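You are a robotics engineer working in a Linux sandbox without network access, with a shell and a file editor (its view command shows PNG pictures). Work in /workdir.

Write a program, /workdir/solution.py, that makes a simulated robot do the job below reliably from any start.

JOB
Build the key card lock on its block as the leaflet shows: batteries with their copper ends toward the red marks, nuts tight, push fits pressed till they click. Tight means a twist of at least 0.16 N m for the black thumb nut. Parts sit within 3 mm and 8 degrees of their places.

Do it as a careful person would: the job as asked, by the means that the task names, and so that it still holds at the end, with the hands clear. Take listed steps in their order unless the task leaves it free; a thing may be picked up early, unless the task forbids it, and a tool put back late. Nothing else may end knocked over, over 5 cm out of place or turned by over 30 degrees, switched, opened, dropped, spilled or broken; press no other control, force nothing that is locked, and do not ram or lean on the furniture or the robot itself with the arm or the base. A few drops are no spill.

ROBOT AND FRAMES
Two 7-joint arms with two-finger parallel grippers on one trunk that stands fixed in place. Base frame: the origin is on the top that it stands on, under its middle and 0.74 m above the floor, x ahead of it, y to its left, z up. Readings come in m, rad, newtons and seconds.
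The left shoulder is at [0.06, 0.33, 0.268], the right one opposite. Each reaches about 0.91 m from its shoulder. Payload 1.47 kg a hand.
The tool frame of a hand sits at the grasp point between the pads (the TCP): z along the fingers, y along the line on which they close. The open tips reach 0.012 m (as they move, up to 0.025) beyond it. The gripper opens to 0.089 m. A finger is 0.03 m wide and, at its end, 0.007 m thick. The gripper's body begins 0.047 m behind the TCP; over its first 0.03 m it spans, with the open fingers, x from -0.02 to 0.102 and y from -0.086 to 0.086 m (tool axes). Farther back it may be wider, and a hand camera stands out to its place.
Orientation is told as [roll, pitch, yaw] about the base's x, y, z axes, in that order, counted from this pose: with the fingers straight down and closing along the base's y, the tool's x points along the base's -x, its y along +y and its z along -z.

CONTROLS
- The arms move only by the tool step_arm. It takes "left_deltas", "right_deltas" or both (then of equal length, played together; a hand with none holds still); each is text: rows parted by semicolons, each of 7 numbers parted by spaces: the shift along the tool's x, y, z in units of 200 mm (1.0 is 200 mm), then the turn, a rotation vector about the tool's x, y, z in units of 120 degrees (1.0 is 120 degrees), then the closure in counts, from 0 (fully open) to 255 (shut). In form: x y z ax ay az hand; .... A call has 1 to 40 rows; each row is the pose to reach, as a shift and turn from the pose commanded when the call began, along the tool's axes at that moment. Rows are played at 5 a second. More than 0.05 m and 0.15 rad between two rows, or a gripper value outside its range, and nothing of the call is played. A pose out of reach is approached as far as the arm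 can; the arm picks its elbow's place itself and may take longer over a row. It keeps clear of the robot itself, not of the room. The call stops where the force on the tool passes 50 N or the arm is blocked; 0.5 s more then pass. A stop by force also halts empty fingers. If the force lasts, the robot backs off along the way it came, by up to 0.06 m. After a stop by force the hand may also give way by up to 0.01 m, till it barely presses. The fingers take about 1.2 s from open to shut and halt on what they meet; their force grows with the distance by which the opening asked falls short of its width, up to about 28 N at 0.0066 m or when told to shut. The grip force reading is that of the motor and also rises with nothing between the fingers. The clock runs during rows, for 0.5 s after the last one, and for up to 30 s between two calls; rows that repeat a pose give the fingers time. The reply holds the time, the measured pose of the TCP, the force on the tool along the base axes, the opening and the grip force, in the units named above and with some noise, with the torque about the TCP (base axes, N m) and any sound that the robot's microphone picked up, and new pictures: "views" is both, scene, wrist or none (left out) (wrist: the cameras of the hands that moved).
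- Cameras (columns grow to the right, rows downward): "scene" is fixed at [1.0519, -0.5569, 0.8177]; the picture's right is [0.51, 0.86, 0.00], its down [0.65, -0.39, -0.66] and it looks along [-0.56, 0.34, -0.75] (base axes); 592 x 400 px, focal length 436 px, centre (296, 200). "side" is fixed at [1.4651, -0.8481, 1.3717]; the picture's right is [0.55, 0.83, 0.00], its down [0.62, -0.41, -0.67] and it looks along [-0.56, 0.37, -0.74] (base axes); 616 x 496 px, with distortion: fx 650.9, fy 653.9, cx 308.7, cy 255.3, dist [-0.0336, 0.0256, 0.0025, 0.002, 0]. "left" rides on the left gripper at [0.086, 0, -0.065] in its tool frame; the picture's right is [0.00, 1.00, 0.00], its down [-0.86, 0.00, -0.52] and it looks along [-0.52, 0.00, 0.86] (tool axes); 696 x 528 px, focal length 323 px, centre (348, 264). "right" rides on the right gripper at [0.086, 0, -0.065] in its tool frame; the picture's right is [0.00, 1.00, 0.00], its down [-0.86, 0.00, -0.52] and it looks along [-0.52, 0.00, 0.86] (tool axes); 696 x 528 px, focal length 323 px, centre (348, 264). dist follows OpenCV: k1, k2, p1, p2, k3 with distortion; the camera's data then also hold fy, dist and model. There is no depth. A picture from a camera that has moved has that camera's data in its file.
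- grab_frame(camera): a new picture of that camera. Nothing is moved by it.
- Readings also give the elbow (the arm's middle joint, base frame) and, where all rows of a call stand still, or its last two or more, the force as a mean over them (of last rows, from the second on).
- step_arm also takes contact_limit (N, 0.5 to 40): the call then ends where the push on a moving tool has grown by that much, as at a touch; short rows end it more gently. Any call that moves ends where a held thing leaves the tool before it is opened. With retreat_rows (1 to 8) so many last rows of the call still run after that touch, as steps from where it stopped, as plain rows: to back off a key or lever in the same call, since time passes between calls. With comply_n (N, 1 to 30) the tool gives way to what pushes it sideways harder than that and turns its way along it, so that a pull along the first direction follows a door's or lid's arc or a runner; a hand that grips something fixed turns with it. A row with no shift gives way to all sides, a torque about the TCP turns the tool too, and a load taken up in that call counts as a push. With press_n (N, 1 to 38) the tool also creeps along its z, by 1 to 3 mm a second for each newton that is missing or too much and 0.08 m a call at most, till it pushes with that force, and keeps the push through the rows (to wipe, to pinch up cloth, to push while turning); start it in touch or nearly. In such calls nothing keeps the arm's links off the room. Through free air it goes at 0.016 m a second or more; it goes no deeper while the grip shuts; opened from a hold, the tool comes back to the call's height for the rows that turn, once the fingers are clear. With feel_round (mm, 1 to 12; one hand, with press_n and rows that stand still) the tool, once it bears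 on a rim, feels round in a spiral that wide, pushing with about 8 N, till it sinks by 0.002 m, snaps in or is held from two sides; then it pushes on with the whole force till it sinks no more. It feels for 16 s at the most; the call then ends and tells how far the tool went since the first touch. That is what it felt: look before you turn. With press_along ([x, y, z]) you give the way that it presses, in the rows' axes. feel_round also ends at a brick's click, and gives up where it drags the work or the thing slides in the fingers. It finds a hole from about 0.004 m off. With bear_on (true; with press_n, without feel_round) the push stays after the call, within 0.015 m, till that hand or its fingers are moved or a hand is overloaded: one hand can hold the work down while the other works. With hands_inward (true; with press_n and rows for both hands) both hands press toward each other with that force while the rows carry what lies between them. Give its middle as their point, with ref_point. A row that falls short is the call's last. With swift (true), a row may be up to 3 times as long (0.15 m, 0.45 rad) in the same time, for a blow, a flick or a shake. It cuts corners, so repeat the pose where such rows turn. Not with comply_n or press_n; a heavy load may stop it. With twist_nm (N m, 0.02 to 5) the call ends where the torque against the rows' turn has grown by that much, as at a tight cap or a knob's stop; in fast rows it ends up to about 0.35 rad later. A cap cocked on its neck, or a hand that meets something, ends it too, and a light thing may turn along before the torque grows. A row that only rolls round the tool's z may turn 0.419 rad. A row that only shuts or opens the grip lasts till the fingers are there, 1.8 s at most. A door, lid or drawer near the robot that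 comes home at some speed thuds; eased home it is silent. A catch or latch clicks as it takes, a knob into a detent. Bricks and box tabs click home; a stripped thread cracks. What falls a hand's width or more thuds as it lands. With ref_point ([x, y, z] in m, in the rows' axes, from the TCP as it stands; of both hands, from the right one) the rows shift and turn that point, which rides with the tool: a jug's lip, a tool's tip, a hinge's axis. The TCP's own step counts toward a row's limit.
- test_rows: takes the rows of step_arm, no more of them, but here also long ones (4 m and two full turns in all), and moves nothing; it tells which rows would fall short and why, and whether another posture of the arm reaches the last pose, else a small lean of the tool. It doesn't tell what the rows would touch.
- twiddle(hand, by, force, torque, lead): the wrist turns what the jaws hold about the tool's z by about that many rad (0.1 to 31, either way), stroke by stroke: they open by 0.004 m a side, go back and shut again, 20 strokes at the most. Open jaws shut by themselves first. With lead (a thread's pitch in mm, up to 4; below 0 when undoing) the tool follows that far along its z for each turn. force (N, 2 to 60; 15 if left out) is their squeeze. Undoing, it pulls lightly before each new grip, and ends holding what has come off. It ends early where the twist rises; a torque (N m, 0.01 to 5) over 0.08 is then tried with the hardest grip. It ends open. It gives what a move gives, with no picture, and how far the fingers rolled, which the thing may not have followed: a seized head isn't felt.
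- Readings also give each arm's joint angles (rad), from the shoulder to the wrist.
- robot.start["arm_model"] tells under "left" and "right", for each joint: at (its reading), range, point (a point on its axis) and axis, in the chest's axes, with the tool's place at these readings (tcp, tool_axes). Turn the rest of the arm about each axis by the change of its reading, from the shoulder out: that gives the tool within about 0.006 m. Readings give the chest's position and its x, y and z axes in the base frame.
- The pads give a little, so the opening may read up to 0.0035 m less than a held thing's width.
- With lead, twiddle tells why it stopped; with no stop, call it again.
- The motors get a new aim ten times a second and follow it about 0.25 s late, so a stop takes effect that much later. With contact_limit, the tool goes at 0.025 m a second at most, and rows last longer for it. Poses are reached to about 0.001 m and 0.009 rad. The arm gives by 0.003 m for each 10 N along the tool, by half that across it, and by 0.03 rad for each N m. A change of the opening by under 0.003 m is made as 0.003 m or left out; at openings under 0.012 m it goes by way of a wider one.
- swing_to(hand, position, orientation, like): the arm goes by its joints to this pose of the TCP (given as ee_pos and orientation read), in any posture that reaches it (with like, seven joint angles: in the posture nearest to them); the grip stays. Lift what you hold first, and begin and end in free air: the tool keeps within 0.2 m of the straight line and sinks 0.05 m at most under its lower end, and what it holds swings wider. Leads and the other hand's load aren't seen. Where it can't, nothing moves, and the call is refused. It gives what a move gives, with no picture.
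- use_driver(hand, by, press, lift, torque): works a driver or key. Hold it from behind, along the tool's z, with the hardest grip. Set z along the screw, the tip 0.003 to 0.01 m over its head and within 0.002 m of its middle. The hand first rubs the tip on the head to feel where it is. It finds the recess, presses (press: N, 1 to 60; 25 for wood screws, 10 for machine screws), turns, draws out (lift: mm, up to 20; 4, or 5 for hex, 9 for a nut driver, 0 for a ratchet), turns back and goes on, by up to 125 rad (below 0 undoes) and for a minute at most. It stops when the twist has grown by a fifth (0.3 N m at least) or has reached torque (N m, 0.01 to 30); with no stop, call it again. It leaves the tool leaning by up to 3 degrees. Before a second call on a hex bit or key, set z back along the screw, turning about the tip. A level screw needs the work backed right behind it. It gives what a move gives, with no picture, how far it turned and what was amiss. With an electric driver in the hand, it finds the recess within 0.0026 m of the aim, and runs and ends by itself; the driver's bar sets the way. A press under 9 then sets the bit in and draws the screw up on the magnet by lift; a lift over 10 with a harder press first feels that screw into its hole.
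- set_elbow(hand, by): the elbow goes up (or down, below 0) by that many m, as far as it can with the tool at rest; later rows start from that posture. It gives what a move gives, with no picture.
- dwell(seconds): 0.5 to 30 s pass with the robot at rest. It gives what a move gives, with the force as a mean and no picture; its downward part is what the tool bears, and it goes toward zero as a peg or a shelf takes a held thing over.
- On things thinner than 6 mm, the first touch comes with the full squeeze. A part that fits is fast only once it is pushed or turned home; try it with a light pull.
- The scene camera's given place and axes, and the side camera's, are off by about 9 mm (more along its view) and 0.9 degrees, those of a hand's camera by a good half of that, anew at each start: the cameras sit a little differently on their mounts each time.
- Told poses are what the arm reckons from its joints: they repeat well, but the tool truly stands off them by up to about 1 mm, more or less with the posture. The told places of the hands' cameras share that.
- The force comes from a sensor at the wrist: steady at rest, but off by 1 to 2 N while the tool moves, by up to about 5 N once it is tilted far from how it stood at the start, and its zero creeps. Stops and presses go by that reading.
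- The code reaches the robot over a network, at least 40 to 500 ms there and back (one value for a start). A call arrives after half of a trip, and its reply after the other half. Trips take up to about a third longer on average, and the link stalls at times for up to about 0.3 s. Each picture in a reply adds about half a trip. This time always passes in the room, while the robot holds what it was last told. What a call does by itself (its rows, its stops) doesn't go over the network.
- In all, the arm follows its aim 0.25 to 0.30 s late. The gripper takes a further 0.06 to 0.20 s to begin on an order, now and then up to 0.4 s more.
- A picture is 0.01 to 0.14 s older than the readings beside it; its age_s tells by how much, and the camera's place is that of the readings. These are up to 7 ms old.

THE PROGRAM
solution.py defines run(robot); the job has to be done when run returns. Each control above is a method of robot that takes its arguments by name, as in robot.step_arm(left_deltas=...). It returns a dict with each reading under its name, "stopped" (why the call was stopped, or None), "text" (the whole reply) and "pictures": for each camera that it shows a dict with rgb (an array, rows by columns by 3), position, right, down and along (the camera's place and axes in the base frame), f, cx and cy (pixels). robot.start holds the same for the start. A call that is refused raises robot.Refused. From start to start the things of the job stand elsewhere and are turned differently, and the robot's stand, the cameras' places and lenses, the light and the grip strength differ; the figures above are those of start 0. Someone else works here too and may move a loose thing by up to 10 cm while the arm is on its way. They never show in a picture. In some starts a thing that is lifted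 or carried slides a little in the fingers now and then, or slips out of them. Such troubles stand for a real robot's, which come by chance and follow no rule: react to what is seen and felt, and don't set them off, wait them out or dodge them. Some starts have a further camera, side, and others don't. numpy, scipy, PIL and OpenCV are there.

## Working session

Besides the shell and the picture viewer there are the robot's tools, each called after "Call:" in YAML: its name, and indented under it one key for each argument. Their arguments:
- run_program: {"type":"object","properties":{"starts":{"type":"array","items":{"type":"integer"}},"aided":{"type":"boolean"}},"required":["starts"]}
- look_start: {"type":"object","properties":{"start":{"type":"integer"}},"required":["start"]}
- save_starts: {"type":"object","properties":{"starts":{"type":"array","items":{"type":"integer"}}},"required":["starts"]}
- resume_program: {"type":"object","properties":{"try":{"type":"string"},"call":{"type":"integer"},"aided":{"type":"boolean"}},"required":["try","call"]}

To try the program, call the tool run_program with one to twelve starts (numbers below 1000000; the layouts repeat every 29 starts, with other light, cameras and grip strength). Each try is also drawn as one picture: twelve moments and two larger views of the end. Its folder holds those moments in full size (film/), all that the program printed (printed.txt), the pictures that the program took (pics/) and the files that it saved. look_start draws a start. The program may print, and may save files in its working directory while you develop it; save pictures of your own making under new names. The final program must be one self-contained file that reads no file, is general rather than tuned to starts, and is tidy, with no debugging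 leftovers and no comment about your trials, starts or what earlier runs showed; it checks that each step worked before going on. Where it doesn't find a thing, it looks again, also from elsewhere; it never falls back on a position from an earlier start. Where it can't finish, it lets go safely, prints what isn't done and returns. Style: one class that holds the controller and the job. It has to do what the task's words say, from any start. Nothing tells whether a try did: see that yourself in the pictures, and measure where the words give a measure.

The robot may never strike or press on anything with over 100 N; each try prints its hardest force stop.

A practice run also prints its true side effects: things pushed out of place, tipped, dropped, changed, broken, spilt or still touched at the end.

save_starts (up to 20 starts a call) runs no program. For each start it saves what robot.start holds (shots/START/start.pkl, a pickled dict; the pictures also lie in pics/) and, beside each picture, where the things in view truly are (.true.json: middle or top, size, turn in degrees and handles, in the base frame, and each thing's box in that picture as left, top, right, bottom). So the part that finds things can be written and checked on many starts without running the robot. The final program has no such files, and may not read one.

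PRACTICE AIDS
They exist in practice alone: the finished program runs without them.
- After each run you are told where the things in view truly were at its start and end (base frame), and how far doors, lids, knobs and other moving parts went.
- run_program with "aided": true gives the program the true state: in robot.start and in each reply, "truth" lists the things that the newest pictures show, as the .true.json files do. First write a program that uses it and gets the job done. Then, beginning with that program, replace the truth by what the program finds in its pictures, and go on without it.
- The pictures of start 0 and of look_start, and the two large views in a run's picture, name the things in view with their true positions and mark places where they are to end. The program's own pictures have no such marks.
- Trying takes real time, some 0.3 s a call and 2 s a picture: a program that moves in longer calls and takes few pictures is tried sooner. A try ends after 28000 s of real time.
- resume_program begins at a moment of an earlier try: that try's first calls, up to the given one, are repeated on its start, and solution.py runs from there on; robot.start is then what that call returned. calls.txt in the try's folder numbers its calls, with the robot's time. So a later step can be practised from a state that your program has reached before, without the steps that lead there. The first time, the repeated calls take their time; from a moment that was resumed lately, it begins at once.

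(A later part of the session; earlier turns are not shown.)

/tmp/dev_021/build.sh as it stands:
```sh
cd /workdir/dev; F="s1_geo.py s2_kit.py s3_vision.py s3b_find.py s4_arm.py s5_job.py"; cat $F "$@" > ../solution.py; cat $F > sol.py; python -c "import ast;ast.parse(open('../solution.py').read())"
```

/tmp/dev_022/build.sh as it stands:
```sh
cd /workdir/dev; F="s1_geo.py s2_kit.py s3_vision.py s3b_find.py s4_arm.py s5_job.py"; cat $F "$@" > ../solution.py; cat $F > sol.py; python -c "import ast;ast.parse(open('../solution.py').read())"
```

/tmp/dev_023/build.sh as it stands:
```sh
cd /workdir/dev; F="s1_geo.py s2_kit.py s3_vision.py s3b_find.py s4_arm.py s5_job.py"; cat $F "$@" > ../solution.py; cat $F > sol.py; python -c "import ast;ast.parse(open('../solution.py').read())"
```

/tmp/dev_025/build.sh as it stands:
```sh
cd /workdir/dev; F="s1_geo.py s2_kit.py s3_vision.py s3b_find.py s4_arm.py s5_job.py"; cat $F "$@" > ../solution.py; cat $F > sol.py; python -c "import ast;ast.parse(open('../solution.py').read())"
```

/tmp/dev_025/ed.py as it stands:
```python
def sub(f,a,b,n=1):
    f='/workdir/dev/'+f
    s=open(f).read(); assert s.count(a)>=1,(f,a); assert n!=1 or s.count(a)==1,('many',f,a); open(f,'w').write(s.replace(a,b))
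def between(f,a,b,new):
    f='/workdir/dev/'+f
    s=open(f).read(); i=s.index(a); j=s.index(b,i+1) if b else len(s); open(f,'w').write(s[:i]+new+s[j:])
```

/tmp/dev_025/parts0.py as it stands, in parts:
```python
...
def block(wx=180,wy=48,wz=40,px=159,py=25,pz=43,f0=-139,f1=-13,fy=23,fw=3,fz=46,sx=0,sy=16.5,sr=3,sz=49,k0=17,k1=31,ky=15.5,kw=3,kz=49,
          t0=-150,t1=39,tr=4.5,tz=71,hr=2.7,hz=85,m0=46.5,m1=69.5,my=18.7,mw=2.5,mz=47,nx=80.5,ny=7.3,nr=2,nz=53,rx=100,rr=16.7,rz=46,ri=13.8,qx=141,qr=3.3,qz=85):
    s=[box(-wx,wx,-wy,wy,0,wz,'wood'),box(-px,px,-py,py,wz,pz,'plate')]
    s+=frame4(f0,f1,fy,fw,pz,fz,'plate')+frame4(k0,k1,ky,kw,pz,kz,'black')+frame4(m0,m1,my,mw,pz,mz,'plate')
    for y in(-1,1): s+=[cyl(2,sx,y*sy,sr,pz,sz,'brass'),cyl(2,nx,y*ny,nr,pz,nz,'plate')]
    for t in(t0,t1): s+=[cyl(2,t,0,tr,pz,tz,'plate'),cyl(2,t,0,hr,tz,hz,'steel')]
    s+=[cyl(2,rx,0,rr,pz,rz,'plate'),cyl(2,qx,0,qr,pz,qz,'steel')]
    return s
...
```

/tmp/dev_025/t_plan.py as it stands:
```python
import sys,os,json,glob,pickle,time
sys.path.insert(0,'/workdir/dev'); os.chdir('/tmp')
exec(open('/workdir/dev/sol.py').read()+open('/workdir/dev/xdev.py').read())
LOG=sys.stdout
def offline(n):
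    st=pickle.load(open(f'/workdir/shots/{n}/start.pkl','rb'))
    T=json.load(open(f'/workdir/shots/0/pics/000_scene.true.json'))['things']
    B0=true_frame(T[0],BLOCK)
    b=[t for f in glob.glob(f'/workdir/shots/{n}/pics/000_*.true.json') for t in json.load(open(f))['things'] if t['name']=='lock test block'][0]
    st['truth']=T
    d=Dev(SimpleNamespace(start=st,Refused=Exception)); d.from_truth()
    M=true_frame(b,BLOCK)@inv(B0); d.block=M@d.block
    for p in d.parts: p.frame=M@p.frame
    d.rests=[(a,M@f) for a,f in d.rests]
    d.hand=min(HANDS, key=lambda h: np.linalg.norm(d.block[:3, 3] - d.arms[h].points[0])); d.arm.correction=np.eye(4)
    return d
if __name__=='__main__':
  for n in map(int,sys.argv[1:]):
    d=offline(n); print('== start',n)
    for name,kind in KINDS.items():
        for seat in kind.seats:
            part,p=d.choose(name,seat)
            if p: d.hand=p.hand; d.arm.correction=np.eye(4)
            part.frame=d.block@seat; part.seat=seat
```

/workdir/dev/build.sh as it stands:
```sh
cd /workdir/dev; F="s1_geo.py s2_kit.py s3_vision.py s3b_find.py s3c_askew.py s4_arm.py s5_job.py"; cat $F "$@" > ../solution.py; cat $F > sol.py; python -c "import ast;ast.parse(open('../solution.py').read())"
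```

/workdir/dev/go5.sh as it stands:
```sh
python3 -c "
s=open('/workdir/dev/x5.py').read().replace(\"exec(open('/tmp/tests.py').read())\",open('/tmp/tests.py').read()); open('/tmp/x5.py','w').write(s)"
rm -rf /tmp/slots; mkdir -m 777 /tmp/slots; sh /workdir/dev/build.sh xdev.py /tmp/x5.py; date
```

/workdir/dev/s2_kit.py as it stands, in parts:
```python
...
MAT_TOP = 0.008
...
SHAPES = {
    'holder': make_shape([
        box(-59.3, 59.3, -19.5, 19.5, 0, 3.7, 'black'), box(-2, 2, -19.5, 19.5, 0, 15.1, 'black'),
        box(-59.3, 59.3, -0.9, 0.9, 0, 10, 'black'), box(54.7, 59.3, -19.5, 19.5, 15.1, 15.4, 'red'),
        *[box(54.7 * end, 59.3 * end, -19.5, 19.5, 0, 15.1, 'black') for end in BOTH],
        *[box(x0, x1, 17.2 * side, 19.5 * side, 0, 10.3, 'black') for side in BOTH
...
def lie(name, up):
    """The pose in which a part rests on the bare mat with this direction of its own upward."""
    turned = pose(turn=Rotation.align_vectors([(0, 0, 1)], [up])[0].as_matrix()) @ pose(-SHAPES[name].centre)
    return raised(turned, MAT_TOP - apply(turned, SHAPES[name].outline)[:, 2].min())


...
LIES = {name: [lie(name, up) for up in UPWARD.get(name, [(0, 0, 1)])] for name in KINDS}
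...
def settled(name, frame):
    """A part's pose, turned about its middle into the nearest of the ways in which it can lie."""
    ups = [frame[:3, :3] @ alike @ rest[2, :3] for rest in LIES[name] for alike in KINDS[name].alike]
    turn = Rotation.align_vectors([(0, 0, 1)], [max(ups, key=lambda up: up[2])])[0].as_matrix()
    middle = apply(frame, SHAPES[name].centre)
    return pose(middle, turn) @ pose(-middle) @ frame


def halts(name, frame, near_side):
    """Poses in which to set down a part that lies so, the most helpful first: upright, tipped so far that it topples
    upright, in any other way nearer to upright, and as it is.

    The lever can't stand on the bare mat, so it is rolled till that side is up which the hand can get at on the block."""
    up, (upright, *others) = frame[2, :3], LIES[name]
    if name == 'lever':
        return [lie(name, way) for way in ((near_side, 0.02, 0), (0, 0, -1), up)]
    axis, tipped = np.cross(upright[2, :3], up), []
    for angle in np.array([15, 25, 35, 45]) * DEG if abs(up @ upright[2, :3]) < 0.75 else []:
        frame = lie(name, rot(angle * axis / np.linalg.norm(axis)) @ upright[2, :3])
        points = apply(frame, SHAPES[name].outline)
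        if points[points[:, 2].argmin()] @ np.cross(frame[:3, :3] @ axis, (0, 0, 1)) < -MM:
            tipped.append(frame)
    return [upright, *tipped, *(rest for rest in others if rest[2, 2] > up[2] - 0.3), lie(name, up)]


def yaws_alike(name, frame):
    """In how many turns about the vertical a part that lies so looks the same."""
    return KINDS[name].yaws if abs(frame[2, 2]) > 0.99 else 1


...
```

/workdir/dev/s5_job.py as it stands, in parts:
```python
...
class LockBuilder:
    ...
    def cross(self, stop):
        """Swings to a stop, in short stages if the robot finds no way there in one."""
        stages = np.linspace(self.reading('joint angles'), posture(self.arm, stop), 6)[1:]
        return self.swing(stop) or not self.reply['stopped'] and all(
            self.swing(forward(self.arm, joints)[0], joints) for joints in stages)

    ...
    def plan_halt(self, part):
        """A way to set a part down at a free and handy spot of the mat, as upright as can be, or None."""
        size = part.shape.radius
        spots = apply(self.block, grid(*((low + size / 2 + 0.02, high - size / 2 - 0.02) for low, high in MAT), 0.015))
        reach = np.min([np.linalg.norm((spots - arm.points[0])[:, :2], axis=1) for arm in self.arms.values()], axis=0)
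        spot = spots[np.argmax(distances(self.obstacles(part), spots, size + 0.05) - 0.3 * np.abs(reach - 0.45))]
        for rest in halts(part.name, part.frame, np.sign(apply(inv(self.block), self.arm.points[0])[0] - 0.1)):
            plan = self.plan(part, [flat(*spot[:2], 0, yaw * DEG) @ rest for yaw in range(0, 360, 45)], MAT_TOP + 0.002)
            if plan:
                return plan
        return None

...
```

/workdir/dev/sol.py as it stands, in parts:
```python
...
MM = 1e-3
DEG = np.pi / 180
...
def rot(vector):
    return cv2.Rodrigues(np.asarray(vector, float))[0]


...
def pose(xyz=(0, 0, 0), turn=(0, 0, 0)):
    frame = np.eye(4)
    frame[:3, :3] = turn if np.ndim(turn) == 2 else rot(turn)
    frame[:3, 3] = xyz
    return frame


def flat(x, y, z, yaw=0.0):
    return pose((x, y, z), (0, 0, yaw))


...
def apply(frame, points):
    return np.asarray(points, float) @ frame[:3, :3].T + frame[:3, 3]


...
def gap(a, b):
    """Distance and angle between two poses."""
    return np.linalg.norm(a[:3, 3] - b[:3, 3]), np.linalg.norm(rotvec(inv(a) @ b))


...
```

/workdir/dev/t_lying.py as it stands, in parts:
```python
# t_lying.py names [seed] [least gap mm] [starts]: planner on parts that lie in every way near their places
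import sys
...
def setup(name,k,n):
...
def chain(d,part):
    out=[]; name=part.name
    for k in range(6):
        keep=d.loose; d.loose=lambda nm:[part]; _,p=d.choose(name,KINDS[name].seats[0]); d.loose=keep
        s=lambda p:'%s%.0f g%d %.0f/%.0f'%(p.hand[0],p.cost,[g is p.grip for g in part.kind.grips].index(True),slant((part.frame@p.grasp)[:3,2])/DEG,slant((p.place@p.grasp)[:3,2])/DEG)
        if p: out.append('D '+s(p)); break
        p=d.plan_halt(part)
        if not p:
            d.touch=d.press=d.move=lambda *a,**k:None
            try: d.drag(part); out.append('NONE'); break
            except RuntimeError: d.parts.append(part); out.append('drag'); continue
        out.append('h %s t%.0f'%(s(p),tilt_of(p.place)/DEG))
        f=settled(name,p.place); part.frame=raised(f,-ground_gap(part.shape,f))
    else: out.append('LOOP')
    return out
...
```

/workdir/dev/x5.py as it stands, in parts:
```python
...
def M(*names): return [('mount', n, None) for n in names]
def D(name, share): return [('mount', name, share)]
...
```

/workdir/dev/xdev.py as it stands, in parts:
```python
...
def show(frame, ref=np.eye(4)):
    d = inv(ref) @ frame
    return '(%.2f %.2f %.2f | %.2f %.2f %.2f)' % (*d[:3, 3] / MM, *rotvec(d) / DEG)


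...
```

```bash
cd /workdir && cat > /tmp/e2.py <<'E'
exec(open('/workdir/dev/ed.py').read())
between('s2_kit.py','def halts(name','def yaws_alike','''def toppling(name, rest, up):
    """Poses between a way to lie and another upward direction, from which a part topples into that way to lie."""
    axis = np.cross(rest[2, :3], up)
    for angle in np.array([15, 25, 35, 45]) * DEG if abs(up @ rest[2, :3]) < 0.75 else []:
        frame = lie(name, rot(angle * axis / np.linalg.norm(axis)) @ rest[2, :3])
        points = apply(frame, SHAPES[name].outline)
        if points[points[:, 2].argmin()] @ np.cross(frame[:3, :3] @ axis, (0, 0, 1)) < -MM:
            yield frame


def halts(name, frame, near_side):
    """Poses in which to set down a part that lies so, those that leave it most upright first.

    The lever can't stand on the bare mat, so it is rolled till that side is up which the hand can get at on the block."""
    up = frame[2, :3]
    if name == 'lever':
        return [lie(name, way) for way in ((near_side, 0.02, 0), (0, 0, -1), up)]
    rests = [rest for rest in LIES[name] if rest[2, 2] > up[2] - 0.3]
    return [halt for rest in rests for halt in (rest, *toppling(name, rest, up))] + [lie(name, up)]


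''')
sub('s5_job.py',"""            plan = self.plan(part, [flat(*spot[:2], 0, yaw * DEG) @ rest for yaw in range(0, 360, 45)], MAT_TOP + 0.002)
""","""            places = [flat(*spot[:2], 0, yaw * DEG) @ rest for yaw in range(0, 360, 45)]
            plan = self.plan(part, [place for place in places if gap(place, part.frame) @ np.array([20, 1]) > 1], MAT_TOP + 0.002)
""")
sub('t_lying.py',"f=settled(name,p.place);","f=settled(name,p.place@pose(turn=0.06*np.cross(p.place[2,:3],part.frame[2,:3])));")
E
python3 /tmp/e2.py; cat dev/ed.py; grep -n "def yaws_alike" -B3 -A3 dev/s2_kit.py; sh dev/build.sh
export OMP_NUM_THREADS=1 OPENBLAS_NUM_THREADS=1; (timeout 560 python3 dev/t_lying.py holder12,motor3,turn1,follower2 > /tmp/p0.txt 2>&1 & timeout 560 python3 dev/t_lying.py nut2,lever13 > /tmp/p1.txt 2>&1; wait); cat /tmp/p0.txt /tmp/p1.txt
```

```text
def sub(f,a,b,n=1):
    f='/workdir/dev/'+f
    s=open(f).read(); assert s.count(a)>=1,(f,a); assert n!=1 or s.count(a)==1,('many',f,a); open(f,'w').write(s.replace(a,b))
def between(f,a,b,new):
    f='/workdir/dev/'+f
    s=open(f).read(); i=s.index(a); j=s.index(b,i+1) if b else len(s); open(f,'w').write(s[:i]+new+s[j:])
176-    return [halt for rest in rests for halt in (rest, *toppling(name, rest, up))] + [lie(name, up)]
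177-
178-
179:def yaws_alike(name, frame):
180-    """In how many turns about the vertical a part that lies so looks the same."""
181-    return KINDS[name].yaws if abs(frame[2, 2]) > 0.99 else 1
182-
holder1 [0 r38 h r12 g1 60/30 t0 > D r1 g0 0/0 1s] [3 r44 h r13 g1 60/30 t0 > D r1 g0 0/0 1s] [9 r31 h l9 g2 30/52 t45 > D l1 g0 0/0 8s] [22 r68 h l9 g2 22/49 t45 > D l4 g0 8/8 3s]
holder2 [0 r30 D r12 g1 60/30 0s] [3 r30 D r12 g1 60/30 0s] [9 r40 D l12 g1 60/30 0s] [22 r13 h l8 g2 22/49 t45 > D l2 g0 0/0 3s]
motor3 [0 r22 h r9 g1 60/15 t105 > h r4 g0 60/15 t15 > D r0 g0 0/0 1s] [3 r24 h r10 g1 17/60 t105 > h r4 g0 15/60 t15 > D r1 g0 0/0 2s] [9 r35 h r14 g1 17/60 t105 > h r6 g0 30/35 t25 > D l0 g0 0/0 6s] [22 r8 h l9 g1 60/15 t105 > h l4 g0 60/15 t15 > D l1 g0 0/0 7s]
turn1 [0 r7 h r10 g1 58/32 t35 > D r1 g0 7/7 1s] [3 r48 h r6 g1 2/2 t125 > h r12 g1 58/32 t35 > D r0 g0 0/0 1s] [9 r80 h l6 g1 2/2 t125 > h l6 g1 2/2 t125 > h l6 g1 2/2 t125 > h l6 g1 2/2 t125 > h l6 g1 2/2 t125 > h l6 g1 2/2 t125 > LOOP 3s] [22 r80 h l11 g1 58/32 t35 > D l0 g0 0/0 0s]
follower2 [0 r50 h r8 g1 30/30 t180 > h r9 g1 60/15 t105 > h r3 g0 60/15 t15 > D r1 g0 0/0 5s] [3 r10 h r9 g1 45/45 t180 > h r10 g1 52/23 t105 > h r4 g0 45/30 t15 > D r2 g0 8/8 15s] [9 r31 h l9 g1 52/23 t105 > h l5 g0 37/37 t15 > D l1 g0 0/0 3s] [22 r38 h l2 g0 8/8 t180 > h l2 g0 0/0 t180 > h l2 g0 0/0 t180 > h l9 g1 60/15 t105 > h l3 g0 15/60 t15 > D l1 g0 0/0 7s]
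nut2 [0 r80 h r8 g1 52/23 t105 > h r2 g0 7/58 t25 > D r0 g0 0/0 6s] [3 r69 h r10 g1 15/61 t105 > h r3 g0 15/60 t15 > D r0 g0 0/0 4s] [9 r71 h l9 g1 15/60 t105 > h l4 g0 37/27 t25 > D l0 g0 0/0 9s] [22 r57 h l5 g0 60/15 t105 > h l3 g0 15/60 t15 > D l0 g0 0/0 4s]
lever1 [0 r8 h r5 g2 38/38 t90 > h r8 g2 45/45 t180 > h r0 g0 0/0 t180 > h r7 g2 30/60 t90 > D r8 g1 15/75 13s] [3 r19 h r7 g2 45/45 t90 > h r7 g2 30/60 t180 > h r7 g2 52/38 t90 > D r8 g1 15/75 9s] [9 r38 D l6 g0 17/75 1s] [22 r47 h l2 g0 21/21 t90 > D l8 g0 46/90 6s]
lever3 [0 r49 NONE 8s] [3 r10 h r5 g2 37/37 t180 > h r0 g0 0/0 t180 > h r7 g2 30/60 t90 > D r8 g1 15/75 11s] [9 r36 h l7 g2 45/45 t90 > D l8 g1 15/75 2s] [22 r19 h l7 g2 30/60 t90 > D l10 g0 46/90 2s]
```

```bash
cd /workdir && cat > /tmp/d2.py <<'E'
import sys; sys.argv=['x','lever']
exec(open('/workdir/dev/t_lying.py').read().split("if __name__=='__main__':\n  for key")[0])
import builtins; P=builtins.print
for n in (0,22):
  for g,dx,yaw in ((7,0,0),(10,50,0),(13,-60,0),(16,0,0),(8,0,4)):
    d,part,room=setup('cover',0,n)
    part.frame=d.block@flat(dx*MM,-(47.35+28.85+g+162*np.sin(yaw*DEG))*MM,0,yaw*DEG); t=time.process_time()
    P(n,g,chain(d,part),show(part.frame,d.block),'%.0f'%(time.process_time()-t))
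E
python3 /tmp/d2.py; python3 dev/mv.py 019 020 021 022 023 024 025 026 027 2>&1 | cut -c1-150 | tail -40
```

```text
0 7 ['drag', 'D r0 g0 0/0'] (0.00 -107.20 0.00 | 0.00 0.00 0.00) 31
0 10 ['drag', 'D r0 g0 0/0'] (38.00 -106.98 0.00 | 0.00 0.00 0.00) 29
0 13 ['drag', 'D r0 g0 0/0'] (-39.22 -101.20 0.00 | 0.00 0.00 0.00) 38
0 16 ['D r2 g0 0/0'] (-0.00 -92.20 0.00 | 0.00 0.00 0.00) 0
0 8 ['D r1 g0 0/0'] (-0.00 -95.50 0.00 | 0.00 0.00 4.00) 0
22 7 ['drag', 'D l0 g0 0/0'] (0.00 -107.20 0.00 | 0.00 0.00 0.00) 34
22 10 ['drag', 'D l0 g0 0/0'] (38.00 -106.98 0.00 | 0.00 0.00 0.00) 34
22 13 ['drag', 'D l0 g0 0/0'] (-39.22 -101.20 0.00 | 0.00 0.00 0.00) 30
22 16 ['D l2 g0 0/0'] (0.00 -92.20 0.00 | 0.00 0.00 0.00) 0
22 8 ['D l1 g0 0/0'] (0.00 -95.50 0.00 | 0.00 0.00 4.00) 0
023_start69 67 []
023_start70 82 ['cover@196 t=388.7 by [-59.  24.  -0.] yaw 0 tilt 0 room 1 (no rests 18)']
023_start71 87 []
023_start72 66 []
023_start80 67 []
024_start81 35 ['reader@70 t=143.7 by [-128.  228.   -4.] yaw -3 tilt 13 room 25 (no rests 28)']
024_start82 13 ['lever@50 t=117.6 by [ 64. -46. -11.] yaw -49 tilt 90 room 21 (no rests 80)']
024_start83 168 ['spindle@67 t=140.4 by [-60. -37. -17.] yaw 132 tilt 90 room 16 (no rests 16)', 'reader@440 t=741.8 by [138. 185.  42.] yaw 12 tilt 0
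024_start84 54 ['holder@57 t=119.0 by [ 0. 18.  0.] yaw 0 tilt 0 room 19 (no rests 23)', 'motor@138 t=247.2 by [-166.  234.    0.] yaw -54 tilt 0 room
024_start85 142 ['lever@72 t=167.7 by [ -70. -127.  -10.] yaw 163 tilt 90 room 27 (no rests 29)', 'motor@270 t=556.7 by [44. 88. 34.] yaw -77 tilt 0 r
024_start86 35 ['nut@69 t=145.2 by [189.  29.   0.] yaw -0 tilt 0 room 39 (no rests 42)']
024_start87 16 ['battery@68 t=139.1 by [187.  -3.  40.] yaw -177 tilt 9 room -14 (no rests -14)']
024_start88 15 []
024_start89 12 []
024_start90 190 ['holder@102 t=188.2 by [215. 145.  47.] yaw 4 tilt 0 room -15 (no rests -15)', 'turn@373 t=579.9 by [-35.  83.  35.] yaw -28 tilt 0 r
025_start103 69 []
025_start104 93 []
025_start105 67 []
025_start106 80 ['battery@79 t=153.8 by [31.  0. -0.] yaw -1 tilt 2 room 2 (no rests 10)']
025_start107 67 []
025_start108 67 []
025_start110 79 ['nut@325 t=696.0 by [28. 57.  0.] yaw 4 tilt 0 room 46 (no rests 46)']
025_start112 69 []
025_start114 67 []
025_start115 71 []
026_start116 38 []
026_start117 38 []
026_start118 52 []
026_start119 71 []
026_start120 38 []
027_start121 217 []
027_start122 274 []
027_start123 142 []
027_start124 211 ['spindle@87 t=175.9 by [-30. -66.  -0.] yaw -160 tilt 0 room 42 (no rests 42)', 'lever@796 t=1540.6 by [-27. -70.  -9.] yaw 5 tilt 1
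027_start126 185 ['cover@531 t=763.3 by [58. 16. -0.] yaw 1 tilt 0 room 14 (no rests 22)']
027_start127 220 []
027_start128 195 []
027_start129 216 ['lever@656 t=1010.4 by [-4. 57. -0.] yaw -76 tilt 90 room 21 (no rests 21)']
027_start130 227 []
027_start132 257 ['follower@376 t=662.4 by [-3.  9.  0.] yaw 124 tilt 180 room 1 (no rests 1)']
```

```bash
cd /workdir && cat > /tmp/tests.py <<'E'
TESTS = [
  D('follower', 0.03) + D('spindle', 0.15) + [('shove', 'cover', 32)] + M('cover') + D('turn', 0.03) + D('lever', 0.15),
  M('follower') + D('spindle', 0.03) + [('shove', 'cover', 30)] + M('cover', 'turn') + D('lever', 0.03),
  M('follower') + D('spindle', 0.3) + D('cover', 0.03) + D('turn', 0.15) + D('lever', 0.3),
  M('follower') + D('spindle', 0.22) + D('cover', 0.15) + M('turn') + [('put', 'lever', U, 270, -100, 0, 0)] + M('lever'),
  M('follower') + [('put', 'spindle', U, 215, -180, 20, 0)] + M('spindle') + [('shove', 'cover', 33)] + M('cover', 'turn') + [('put', 'lever', U, 290, -150, 0, 0)] + M('lever'),
  D('follower', 0.15) + D('spindle', 0.0) + M('cover') + D('nut', 0.03) + D('lever', 0.2),
  D('holder', 0.03) + D('battery', 0.03) + D('battery', 0.15) + D('battery', 0.3) + D('battery', 0.0) + D('reader', 0.03) + D('motor', 0.03),
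  D('holder', 0.15) + D('battery', 0.5) + D('battery', 0.7) + D('battery', 0.85) + D('reader', 0.15) + D('motor', 0.15),
  D('holder', 0.3) + D('battery', 0.95) + D('reader', 0.5) + D('motor', 0.5) + [('put', 'nut', (1, 0, 0), -230, -208, 0, 1)] + M('cover', 'nut'),
  D('holder', 0.7) + D('reader', 0.8) + [('put', 'motor', (1, 0, 0), -230, -208, 0, 1)] + M('motor') + D('follower', 0.7) + D('cover', 0.6),
]
E
cp /tmp/tests.py dev/tests_028.py; sh dev/go5.sh; df -h /workdir | tail -1; du -sh runs
```

```text
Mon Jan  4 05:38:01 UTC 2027
/dev/vda        252G  9.2G   72G  12% /
7.4G	runs
```

Call:
run_program:
  starts: [133,134,135,136,137,138,139,140,141,142]
  aided: true

```text
start 133: the program ran to its end; ended at 789 s after 411 calls; force stops 0; side effects: none; picture: runs/028_start133/film.png
truly, at the start (base frame, m): lock test block middle [0.544, -0.107, 0.051], turned 4.0 degrees; brass follower middle [0.786, -0.118, 0.015], turned -16.0 degrees; square spindle middle [0.797, -0.204, 0.033], turned 4.0 degrees; lock cover middle [0.553, -0.223, 0.025], turned 4.0 degrees; battery holder middle [0.271, -0.282, 0.016], turned 8.0 degrees; lock battery middle [0.217, -0.158, 0.015], turned 4.0 degrees; lock battery middle [0.302, -0.152, 0.015], turned -176.0 degrees; lock battery middle [0.221, -0.213, 0.015], turned -176.0 degrees; lock battery middle [0.306, -0.207, 0.015], turned 4.0 degrees; card reader module middle [0.42, -0.316, 0.019], turned 4.0 degrees; clutch motor middle [0.499, -0.31, 0.017], turned 74.0 degrees; black thumb nut middle [0.583, -0.304, 0.015], turned 4.0 degrees; black thumb nut middle [0.645, -0.3, 0.015], turned 4.0 degrees; lever handle middle [0.869, -0.168, 0.029], turned 4.0 degrees; privacy turn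 middle [0.713, -0.295, 0.02], turned 34.0 degrees; door lock leaflet middle [0.581, 0.142, 0.133], turned 12.0 degrees
truly, at the end (base frame, m): lock test block middle [0.544, -0.107, 0.051], turned 4.0 degrees; brass follower middle [0.638, -0.1, 0.058], turned 4.0 degrees; square spindle middle [0.643, -0.1, 0.077], turned -86.0 degrees; lock cover middle [0.544, -0.106, 0.065], turned 4.0 degrees; battery holder middle [0.271, -0.281, 0.016], turned 8.0 degrees; lock battery middle [0.217, -0.158, 0.015], turned 4.0 degrees; lock battery middle [0.302, -0.152, 0.015], turned -176.0 degrees; lock battery middle [0.221, -0.213, 0.015], turned -176.0 degrees; lock battery middle [0.306, -0.207, 0.015], turned 4.0 degrees; card reader module middle [0.42, -0.316, 0.019], turned 4.0 degrees; clutch motor middle [0.499, -0.31, 0.017], turned 74.0 degrees; black thumb nut middle [0.583, -0.304, 0.015], turned 4.0 degrees; black thumb nut middle [0.645, -0.3, 0.015], turned 4.0 degrees; lever handle middle [0.647, -0.151, 0.101], turned 4.0 degrees; privacy turn middle [0.682, -0.097, 0.094], turned 4.0 degrees; door lock kit board middle [0.55, -0.181, 0.016], turned 4.0 degrees

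start 134: the program ran to its end; ended at 1875 s after 996 calls; force stops 0; side effects: none; picture: runs/028_start134/film.png
truly, at the start (base frame, m): lock test block middle [0.545, -0.061, 0.051], turned 13.0 degrees; brass follower middle [0.785, -0.035, 0.015], turned -7.0 degrees; square spindle middle [0.809, -0.119, 0.033], turned 13.0 degrees; lock cover middle [0.571, -0.175, 0.025], turned 13.0 degrees; battery holder middle [0.302, -0.276, 0.016], turned 17.0 degrees; lock battery middle [0.23, -0.162, 0.015], turned 13.0 degrees; lock battery middle [0.312, -0.143, 0.015], turned -167.0 degrees; lock battery middle [0.242, -0.216, 0.015], turned -167.0 degrees; lock battery middle [0.325, -0.197, 0.015], turned 13.0 degrees; card reader module middle [0.454, -0.287, 0.019], turned 13.0 degrees; clutch motor middle [0.531, -0.27, 0.017], turned 83.0 degrees; black thumb nut middle [0.614, -0.251, 0.015], turned 13.0 degrees; black thumb nut middle [0.674, -0.237, 0.015], turned 13.0 degrees; lever handle middle [0.876, -0.072, 0.029], turned 13.0 degrees; privacy turn middle [0.741, -0.222, 0.02], turned 43.0 degrees; door lock leaflet middle [0.445, 0.181, 0.133], turned 23.0 degrees
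truly, at the end (base frame, m): lock test block middle [0.545, -0.061, 0.051], turned 13.0 degrees; brass follower middle [0.637, -0.04, 0.058], turned 13.0 degrees; square spindle middle [0.81, -0.119, 0.033], turned 13.0 degrees; lock cover middle [0.509, -0.204, 0.032], turned 6.0 degrees; battery holder middle [0.47, -0.078, 0.059], turned 13.0 degrees; lock battery middle [0.23, -0.162, 0.015], turned 13.0 degrees; lock battery middle [0.312, -0.143, 0.015], turned -167.0 degrees; lock battery middle [0.242, -0.216, 0.015], turned -167.0 degrees; lock battery middle [0.325, -0.197, 0.015], turned 13.0 degrees; card reader module middle [0.556, -0.059, 0.061], turned 13.0 degrees; clutch motor middle [0.601, -0.048, 0.06], turned 12.0 degrees; black thumb nut middle [0.614, -0.251, 0.015], turned 13.0 degrees; black thumb nut middle [0.674, -0.237, 0.015], turned 13.0 degrees; lever handle middle [0.876, -0.072, 0.029], turned 13.0 degrees; privacy turn middle [0.741, -0.222, 0.02], turned 43.0 degrees; door lock kit board middle [0.562, -0.134, 0.016], turned 13.0 degrees

start 135: the program ran to its end; ended at 1971 s after 913 calls; force stops 0; side effects: none; picture: runs/028_start135/film.png
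truly, at the start (base frame, m): lock test block middle [0.56, -0.079, 0.051], turned 12.0 degrees; brass follower middle [0.8, -0.056, 0.015], turned -8.0 degrees; square spindle middle [0.824, -0.14, 0.033], turned 12.0 degrees; lock cover middle [0.585, -0.194, 0.025], turned 12.0 degrees; battery holder middle [0.314, -0.291, 0.016], turned 16.0 degrees; lock battery middle [0.243, -0.176, 0.015], turned 12.0 degrees; lock battery middle [0.326, -0.159, 0.015], turned -168.0 degrees; lock battery middle [0.255, -0.23, 0.015], turned -168.0 degrees; lock battery middle [0.338, -0.212, 0.015], turned 12.0 degrees; card reader module middle [0.466, -0.304, 0.019], turned 12.0 degrees; clutch motor middle [0.544, -0.287, 0.017], turned 82.0 degrees; black thumb nut middle [0.627, -0.269, 0.015], turned 12.0 degrees; black thumb nut middle [0.687, -0.256, 0.015], turned 12.0 degrees; lever handle middle [0.89, -0.094, 0.029], turned 12.0 degrees; privacy turn middle [0.754, -0.242, 0.02], turned 42.0 degrees; door lock leaflet middle [0.513, 0.175, 0.133], turned 14.0 degrees
truly, at the end (base frame, m): lock test block middle [0.56, -0.079, 0.051], turned 12.0 degrees; brass follower middle [0.8, -0.056, 0.015], turned -8.0 degrees; square spindle middle [0.824, -0.14, 0.033], turned 12.0 degrees; lock cover middle [0.585, -0.195, 0.025], turned 13.0 degrees; battery holder middle [0.485, -0.095, 0.059], turned 12.0 degrees; lock battery middle [0.243, -0.176, 0.015], turned 12.0 degrees; lock battery middle [0.488, -0.177, 0.015], turned -166.0 degrees; lock battery middle [0.255, -0.23, 0.015], turned -168.0 degrees; lock battery middle [0.459, -0.11, 0.062], turned 13.0 degrees; card reader module middle [0.512, -0.161, 0.021], turned 13.0 degrees; clutch motor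 middle [0.544, -0.287, 0.017], turned 82.0 degrees; black thumb nut middle [0.627, -0.269, 0.015], turned 12.0 degrees; black thumb nut middle [0.687, -0.256, 0.015], turned 12.0 degrees; lever handle middle [0.89, -0.094, 0.029], turned 12.0 degrees; privacy turn middle [0.754, -0.242, 0.02], turned 42.0 degrees; door lock kit board middle [0.576, -0.152, 0.016], turned 12.0 degrees

start 136: the program ran to its end; ended at 1772 s after 1002 calls; force stops 0; side effects: none; picture: runs/028_start136/film.png
truly, at the start (base frame, m): lock test block middle [0.486, -0.204, 0.051], turned 96.0 degrees; brass follower middle [0.49, 0.037, 0.015], turned 76.0 degrees; square spindle middle [0.576, 0.051, 0.033], turned 96.0 degrees; lock cover middle [0.602, -0.192, 0.025], turned 96.0 degrees; battery holder middle [0.669, -0.472, 0.016], turned 100.0 degrees; lock battery middle [0.547, -0.529, 0.015], turned 96.0 degrees; lock battery middle [0.539, -0.445, 0.015], turned -84.0 degrees; lock battery middle [0.602, -0.524, 0.015], turned -84.0 degrees; lock battery middle [0.593, -0.439, 0.015], turned 96.0 degrees; card reader module middle [0.699, -0.322, 0.019], turned 96.0 degrees; clutch motor middle [0.691, -0.244, 0.017], turned 166.0 degrees; black thumb nut middle [0.683, -0.159, 0.015], turned 96.0 degrees; black thumb nut middle [0.676, -0.097, 0.015], turned 96.0 degrees; lever handle middle [0.537, 0.123, 0.029], turned 96.0 degrees; privacy turn middle [0.669, -0.03, 0.02], turned 126.0 degrees; door lock leaflet middle [0.218, -0.26, 0.133], turned 97.0 degrees
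truly, at the end (base frame, m): lock test block middle [0.486, -0.204, 0.051], turned 96.0 degrees; brass follower middle [0.49, 0.038, 0.015], turned 76.0 degrees; square spindle middle [0.576, 0.051, 0.033], turned 96.0 degrees; lock cover middle [0.602, -0.192, 0.025], turned 96.0 degrees; battery holder middle [0.494, -0.281, 0.059], turned 96.0 degrees; lock battery middle [0.5, -0.251, 0.062], turned 96.0 degrees; lock battery middle [0.506, -0.308, 0.062], turned 97.0 degrees; lock battery middle [0.597, -0.472, 0.015], turned -84.0 degrees; lock battery middle [0.482, -0.253, 0.065], turned 93.0 degrees; card reader module middle [0.485, -0.193, 0.061], turned 95.0 degrees; clutch motor middle [0.424, 0.072, 0.017], turned 135.0 degrees; black thumb nut middle [0.683, -0.159, 0.015], turned 96.0 degrees; black thumb nut middle [0.676, -0.097, 0.015], turned 96.0 degrees; lever handle middle [0.537, 0.123, 0.029], turned 96.0 degrees; privacy turn middle [0.669, -0.03, 0.02], turned 126.0 degrees; door lock kit board middle [0.561, -0.196, 0.016], turned 96.0 degrees

start 137: the program ran to its end; ended at 1818 s after 1143 calls; force stops 0; side effects: none; picture: runs/028_start137/film.png
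truly, at the start (base frame, m): lock test block middle [0.544, -0.118, 0.051], turned 10.0 degrees; brass follower middle [0.785, -0.103, 0.015], turned -10.0 degrees; square spindle middle [0.805, -0.187, 0.033], turned 10.0 degrees; lock cover middle [0.564, -0.233, 0.025], turned 10.0 degrees; battery holder middle [0.291, -0.321, 0.016], turned 14.0 degrees; lock battery middle [0.224, -0.204, 0.015], turned 10.0 degrees; lock battery middle [0.307, -0.189, 0.015], turned -170.0 degrees; lock battery middle [0.233, -0.258, 0.015], turned -170.0 degrees; lock battery middle [0.317, -0.243, 0.015], turned 10.0 degrees; card reader module middle [0.442, -0.339, 0.019], turned 10.0 degrees; clutch motor middle [0.52, -0.325, 0.017], turned 80.0 degrees; black thumb nut middle [0.604, -0.31, 0.015], turned 10.0 degrees; black thumb nut middle [0.665, -0.299, 0.015], turned 10.0 degrees; lever handle middle [0.873, -0.143, 0.029], turned 10.0 degrees; privacy turn middle [0.732, -0.287, 0.02], turned 40.0 degrees; door lock leaflet middle [0.646, 0.171, 0.133], turned 1.0 degrees
truly, at the end (base frame, m): lock test block middle [0.544, -0.117, 0.051], turned 10.0 degrees; brass follower middle [0.785, -0.103, 0.015], turned -10.0 degrees; square spindle middle [0.805, -0.187, 0.033], turned 10.0 degrees; lock cover middle [0.565, -0.233, 0.025], turned 10.0 degrees; battery holder middle [0.468, -0.131, 0.059], turned 10.0 degrees; lock battery middle [0.439, -0.127, 0.062], turned 11.0 degrees; lock battery middle [0.442, -0.145, 0.062], turned 10.0 degrees; lock battery middle [0.235, -0.257, 0.015], turned -169.0 degrees; lock battery middle [0.498, -0.135, 0.062], turned 11.0 degrees; card reader module middle [0.442, -0.339, 0.019], turned 10.0 degrees;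 clutch motor middle [0.52, -0.325, 0.017], turned 80.0 degrees; black thumb nut middle [0.604, -0.31, 0.015], turned 10.0 degrees; black thumb nut middle [0.665, -0.299, 0.015], turned 10.0 degrees; lever handle middle [0.874, -0.143, 0.029], turned 10.0 degrees; privacy turn middle [0.732, -0.287, 0.02], turned 40.0 degrees; door lock kit board middle [0.557, -0.191, 0.016], turned 10.0 degrees

start 138: the program ran to its end; ended at 1808 s after 894 calls; force stops 0; side effects: none; picture: runs/028_start138/film.png
truly, at the start (base frame, m): lock test block middle [0.474, 0.083, 0.051], turned 164.0 degrees; brass follower middle [0.251, 0.175, 0.015], turned 144.0 degrees; square spindle middle [0.269, 0.26, 0.033], turned 164.0 degrees; lock cover middle [0.506, 0.195, 0.025], turned 164.0 degrees; battery holder middle [0.79, 0.155, 0.016], turned 168.0 degrees; lock battery middle [0.799, 0.02, 0.015], turned 164.0 degrees; lock battery middle [0.717, 0.043, 0.015], turned -16.0 degrees; lock battery middle [0.814, 0.073, 0.015], turned -16.0 degrees; lock battery middle [0.732, 0.096, 0.015], turned 164.0 degrees; card reader module middle [0.662, 0.238, 0.019], turned 164.0 degrees; clutch motor middle [0.586, 0.259, 0.017], turned -126.0 degrees; black thumb nut middle [0.504, 0.282, 0.015], turned 164.0 degrees; black thumb nut middle [0.444, 0.299, 0.015], turned 164.0 degrees; lever handle middle [0.189, 0.251, 0.029], turned 164.0 degrees; privacy turn middle [0.379, 0.317, 0.02], turned -166.0 degrees; door lock leaflet middle [0.354, -0.122, 0.133], turned 166.0 degrees
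truly, at the end (base frame, m): lock test block middle [0.456, 0.082, 0.051], turned 167.0 degrees; brass follower middle [0.364, 0.103, 0.058], turned 167.0 degrees; square spindle middle [0.359, 0.105, 0.076], turned 167.0 degrees; lock cover middle [0.456, 0.082, 0.065], turned 167.0 degrees; battery holder middle [0.79, 0.155, 0.016], turned 168.0 degrees; lock battery middle [0.799, 0.02, 0.015], turned 164.0 degrees; lock battery middle [0.717, 0.043, 0.015], turned -16.0 degrees; lock battery middle [0.814, 0.073, 0.015], turned -16.0 degrees; lock battery middle [0.732, 0.096, 0.015], turned 164.0 degrees; card reader module middle [0.662, 0.238, 0.019], turned 164.0 degrees; clutch motor middle [0.586, 0.259, 0.017], turned -126.0 degrees; black thumb nut middle [0.504, 0.282, 0.015], turned 164.0 degrees; black thumb nut middle [0.444, 0.299, 0.015], turned 164.0 degrees; lever handle middle [0.499, 0.211, 0.019], turned -133.0 degrees; privacy turn middle [0.321, 0.114, 0.094], turned -12.0 degrees; door lock kit board middle [0.494, 0.155, 0.016], turned 164.0 degrees

start 139: the program ran to its end; ended at 1060 s after 677 calls; force stops 0; side effects: none; picture: runs/028_start139/film.png
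truly, at the start (base frame, m): lock test block middle [0.57, -0.108, 0.051], turned 7.0 degrees; brass follower middle [0.811, -0.105, 0.015], turned -13.0 degrees; square spindle middle [0.828, -0.19, 0.033], turned 7.0 degrees; lock cover middle [0.585, -0.224, 0.025], turned 7.0 degrees; battery holder middle [0.307, -0.299, 0.016], turned 11.0 degrees; lock battery middle [0.246, -0.179, 0.015], turned 7.0 degrees; lock battery middle [0.33, -0.168, 0.015], turned -173.0 degrees; lock battery middle [0.253, -0.234, 0.015], turned -173.0 degrees; lock battery middle [0.338, -0.222, 0.015], turned 7.0 degrees; card reader module middle [0.458, -0.324, 0.019], turned 7.0 degrees; clutch motor middle [0.536, -0.314, 0.017], turned 77.0 degrees; black thumb nut middle [0.62, -0.303, 0.015], turned 7.0 degrees; black thumb nut middle [0.682, -0.295, 0.015], turned 7.0 degrees; lever handle middle [0.898, -0.15, 0.029], turned 7.0 degrees; privacy turn middle [0.749, -0.286, 0.02], turned 37.0 degrees; door lock leaflet middle [0.58, 0.177, 0.133], turned 21.0 degrees
truly, at the end (base frame, m): lock test block middle [0.57, -0.108, 0.051], turned 7.0 degrees; brass follower middle [0.663, -0.096, 0.058], turned 9.0 degrees; square spindle middle [0.668, -0.096, 0.076], turned 9.0 degrees; lock cover middle [0.57, -0.108, 0.065], turned 7.0 degrees; battery holder middle [0.307, -0.299, 0.016], turned 11.0 degrees; lock battery middle [0.246, -0.179, 0.015], turned 7.0 degrees; lock battery middle [0.33, -0.168, 0.015], turned -173.0 degrees; lock battery middle [0.253, -0.233, 0.015], turned -173.0 degrees; lock battery middle [0.338, -0.222, 0.015], turned 7.0 degrees; card reader module middle [0.458, -0.324, 0.019], turned 7.0 degrees; clutch motor middle [0.536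, -0.314, 0.017], turned 77.0 degrees; black thumb nut middle [0.62, -0.303, 0.015], turned 7.0 degrees; black thumb nut middle [0.682, -0.295, 0.015], turned 7.0 degrees; lever handle middle [0.497, -0.24, 0.019], turned -46.0 degrees; privacy turn middle [0.707, -0.09, 0.094], turned 7.0 degrees; door lock kit board middle [0.579, -0.182, 0.016], turned 7.0 degrees

start 140: the program ran to its end; ended at 1726 s after 861 calls; force stops 0; side effects: none; picture: runs/028_start140/film.png
truly, at the start (base frame, m): lock test block middle [0.576, -0.198, 0.051], turned 1.0 degrees; brass follower middle [0.817, -0.223, 0.015], turned -19.0 degrees; square spindle middle [0.823, -0.309, 0.033], turned 1.0 degrees; lock cover middle [0.578, -0.315, 0.025], turned 1.0 degrees; battery holder middle [0.294, -0.357, 0.016], turned 5.0 degrees; lock battery middle [0.247, -0.231, 0.015], turned 1.0 degrees; lock battery middle [0.332, -0.23, 0.015], turned -179.0 degrees; lock battery middle [0.248, -0.286, 0.015], turned -179.0 degrees; lock battery middle [0.333, -0.285, 0.015], turned 1.0 degrees; card reader module middle [0.44, -0.4, 0.019], turned 1.0 degrees; clutch motor middle [0.519, -0.399, 0.017], turned 71.0 degrees; black thumb nut middle [0.604, -0.398, 0.015], turned 1.0 degrees; black thumb nut middle [0.666, -0.397, 0.015], turned 1.0 degrees; lever handle middle [0.898, -0.277, 0.029], turned 1.0 degrees; privacy turn middle [0.734, -0.396, 0.02], turned 31.0 degrees; door lock leaflet middle [0.646, 0.063, 0.133], turned -15.0 degrees
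truly, at the end (base frame, m): lock test block middle [0.577, -0.198, 0.051], turned 1.0 degrees; brass follower middle [0.67, -0.197, 0.058], turned 0.0 degrees; square spindle middle [0.488, -0.369, 0.016], turned -90.0 degrees; lock cover middle [0.576, -0.198, 0.065], turned 1.0 degrees; battery holder middle [0.294, -0.357, 0.016], turned 5.0 degrees; lock battery middle [0.247, -0.231, 0.015], turned 1.0 degrees; lock battery middle [0.332, -0.23, 0.015], turned -179.0 degrees; lock battery middle [0.248, -0.286, 0.015], turned -179.0 degrees; lock battery middle [0.333, -0.285, 0.015], turned 1.0 degrees; card reader module middle [0.44, -0.4, 0.019], turned 0.0 degrees; clutch motor middle [0.519, -0.399, 0.017], turned 71.0 degrees; black thumb nut middle [0.604, -0.398, 0.015], turned 1.0 degrees; black thumb nut middle [0.666, -0.397, 0.015], turned 1.0 degrees; lever handle middle [0.671, -0.255, 0.059], turned 81.0 degrees; privacy turn middle [0.715, -0.196, 0.094], turned 1.0 degrees; door lock kit board middle [0.578, -0.273, 0.016], turned 1.0 degrees

start 141: the program ran to its end; ended at 1853 s after 1013 calls; force stops 0; side effects: none; picture: runs/028_start141/film.png
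truly, at the start (base frame, m): lock test block middle [0.531, -0.11, 0.051], turned 1.0 degrees; brass follower middle [0.772, -0.134, 0.015], turned -19.0 degrees; square spindle middle [0.778, -0.221, 0.033], turned 1.0 degrees; lock cover middle [0.533, -0.227, 0.025], turned 1.0 degrees; battery holder middle [0.249, -0.27, 0.016], turned 5.0 degrees; lock battery middle [0.202, -0.144, 0.015], turned 1.0 degrees; lock battery middle [0.287, -0.142, 0.015], turned -179.0 degrees; lock battery middle [0.203, -0.199, 0.015], turned -179.0 degrees; lock battery middle [0.288, -0.197, 0.015], turned 1.0 degrees; card reader module middle [0.396, -0.313, 0.019], turned 1.0 degrees; clutch motor middle [0.475, -0.311, 0.017], turned 71.0 degrees; black thumb nut middle [0.56, -0.31, 0.015], turned 1.0 degrees; black thumb nut middle [0.622, -0.309, 0.015], turned 1.0 degrees; lever handle middle [0.853, -0.189, 0.029], turned 1.0 degrees; privacy turn middle [0.69, -0.308, 0.02], turned 31.0 degrees; door lock leaflet middle [0.503, 0.137, 0.133], turned 4.0 degrees
truly, at the end (base frame, m): lock test block middle [0.532, -0.11, 0.051], turned 1.0 degrees; brass follower middle [0.625, -0.109, 0.058], turned 0.0 degrees; square spindle middle [0.63, -0.109, 0.076], turned 0.0 degrees; lock cover middle [0.532, -0.111, 0.065], turned 1.0 degrees; battery holder middle [0.249, -0.27, 0.016], turned 5.0 degrees; lock battery middle [0.202, -0.144, 0.015], turned 1.0 degrees; lock battery middle [0.287, -0.142, 0.015], turned -179.0 degrees; lock battery middle [0.203, -0.199, 0.015], turned -179.0 degrees; lock battery middle [0.288, -0.197, 0.015], turned 1.0 degrees; card reader module middle [0.396, -0.313, 0.019], turned 1.0 degrees; clutch motor middle [0.475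, -0.311, 0.017], turned 71.0 degrees; black thumb nut middle [0.571, -0.11, 0.089], turned -24.0 degrees; black thumb nut middle [0.622, -0.309, 0.015], turned 1.0 degrees; lever handle middle [0.716, 0.005, 0.015], turned -53.0 degrees; privacy turn middle [0.69, -0.308, 0.02], turned 31.0 degrees; door lock kit board middle [0.533, -0.185, 0.016], turned 1.0 degrees

start 142: the program ran to its end; ended at 944 s after 560 calls; force stops 0; side effects: none; picture: runs/028_start142/film.png
truly, at the start (base frame, m): lock test block middle [0.614, -0.24, 0.051], turned -7.0 degrees; brass follower middle [0.849, -0.295, 0.015], turned -27.0 degrees; square spindle middle [0.844, -0.382, 0.033], turned -7.0 degrees; lock cover middle [0.601, -0.356, 0.025], turned -7.0 degrees; battery holder middle [0.313, -0.361, 0.016], turned -3.0 degrees; lock battery middle [0.283, -0.23, 0.015], turned -7.0 degrees; lock battery middle [0.367, -0.24, 0.015], turned 173.0 degrees; lock battery middle [0.277, -0.285, 0.015], turned 173.0 degrees; lock battery middle [0.361, -0.295, 0.015], turned -7.0 degrees; card reader module middle [0.453, -0.423, 0.019], turned -7.0 degrees; clutch motor middle [0.532, -0.432, 0.017], turned 63.0 degrees; black thumb nut middle [0.616, -0.441, 0.015], turned -7.0 degrees; black thumb nut middle [0.678, -0.448, 0.015], turned -7.0 degrees; lever handle middle [0.922, -0.359, 0.029], turned -7.0 degrees; privacy turn middle [0.745, -0.456, 0.02], turned 23.0 degrees; door lock leaflet middle [0.666, 0.009, 0.133], turned -8.0 degrees
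truly, at the end (base frame, m): lock test block middle [0.614, -0.24, 0.051], turned -6.0 degrees; brass follower middle [0.707, -0.25, 0.058], turned -7.0 degrees; square spindle middle [0.713, -0.251, 0.076], turned -7.0 degrees; lock cover middle [0.614, -0.24, 0.065], turned -7.0 degrees; battery holder middle [0.313, -0.361, 0.016], turned -3.0 degrees; lock battery middle [0.283, -0.23, 0.015], turned -7.0 degrees; lock battery middle [0.367, -0.24, 0.015], turned 173.0 degrees; lock battery middle [0.277, -0.285, 0.015], turned 173.0 degrees; lock battery middle [0.361, -0.295, 0.015], turned -7.0 degrees; card reader module middle [0.453, -0.423, 0.019], turned -7.0 degrees; clutch motor middle [0.532, -0.432, 0.017], turned 63.0 degrees; black thumb nut middle [0.616, -0.441, 0.015], turned -7.0 degrees; black thumb nut middle [0.678, -0.448, 0.015], turned -7.0 degrees; lever handle middle [0.514, -0.353, 0.029], turned -135.0 degrees; privacy turn middle [0.751, -0.255, 0.094], turned -6.0 degrees; door lock kit board middle [0.606, -0.314, 0.016], turned -7.0 degrees
```

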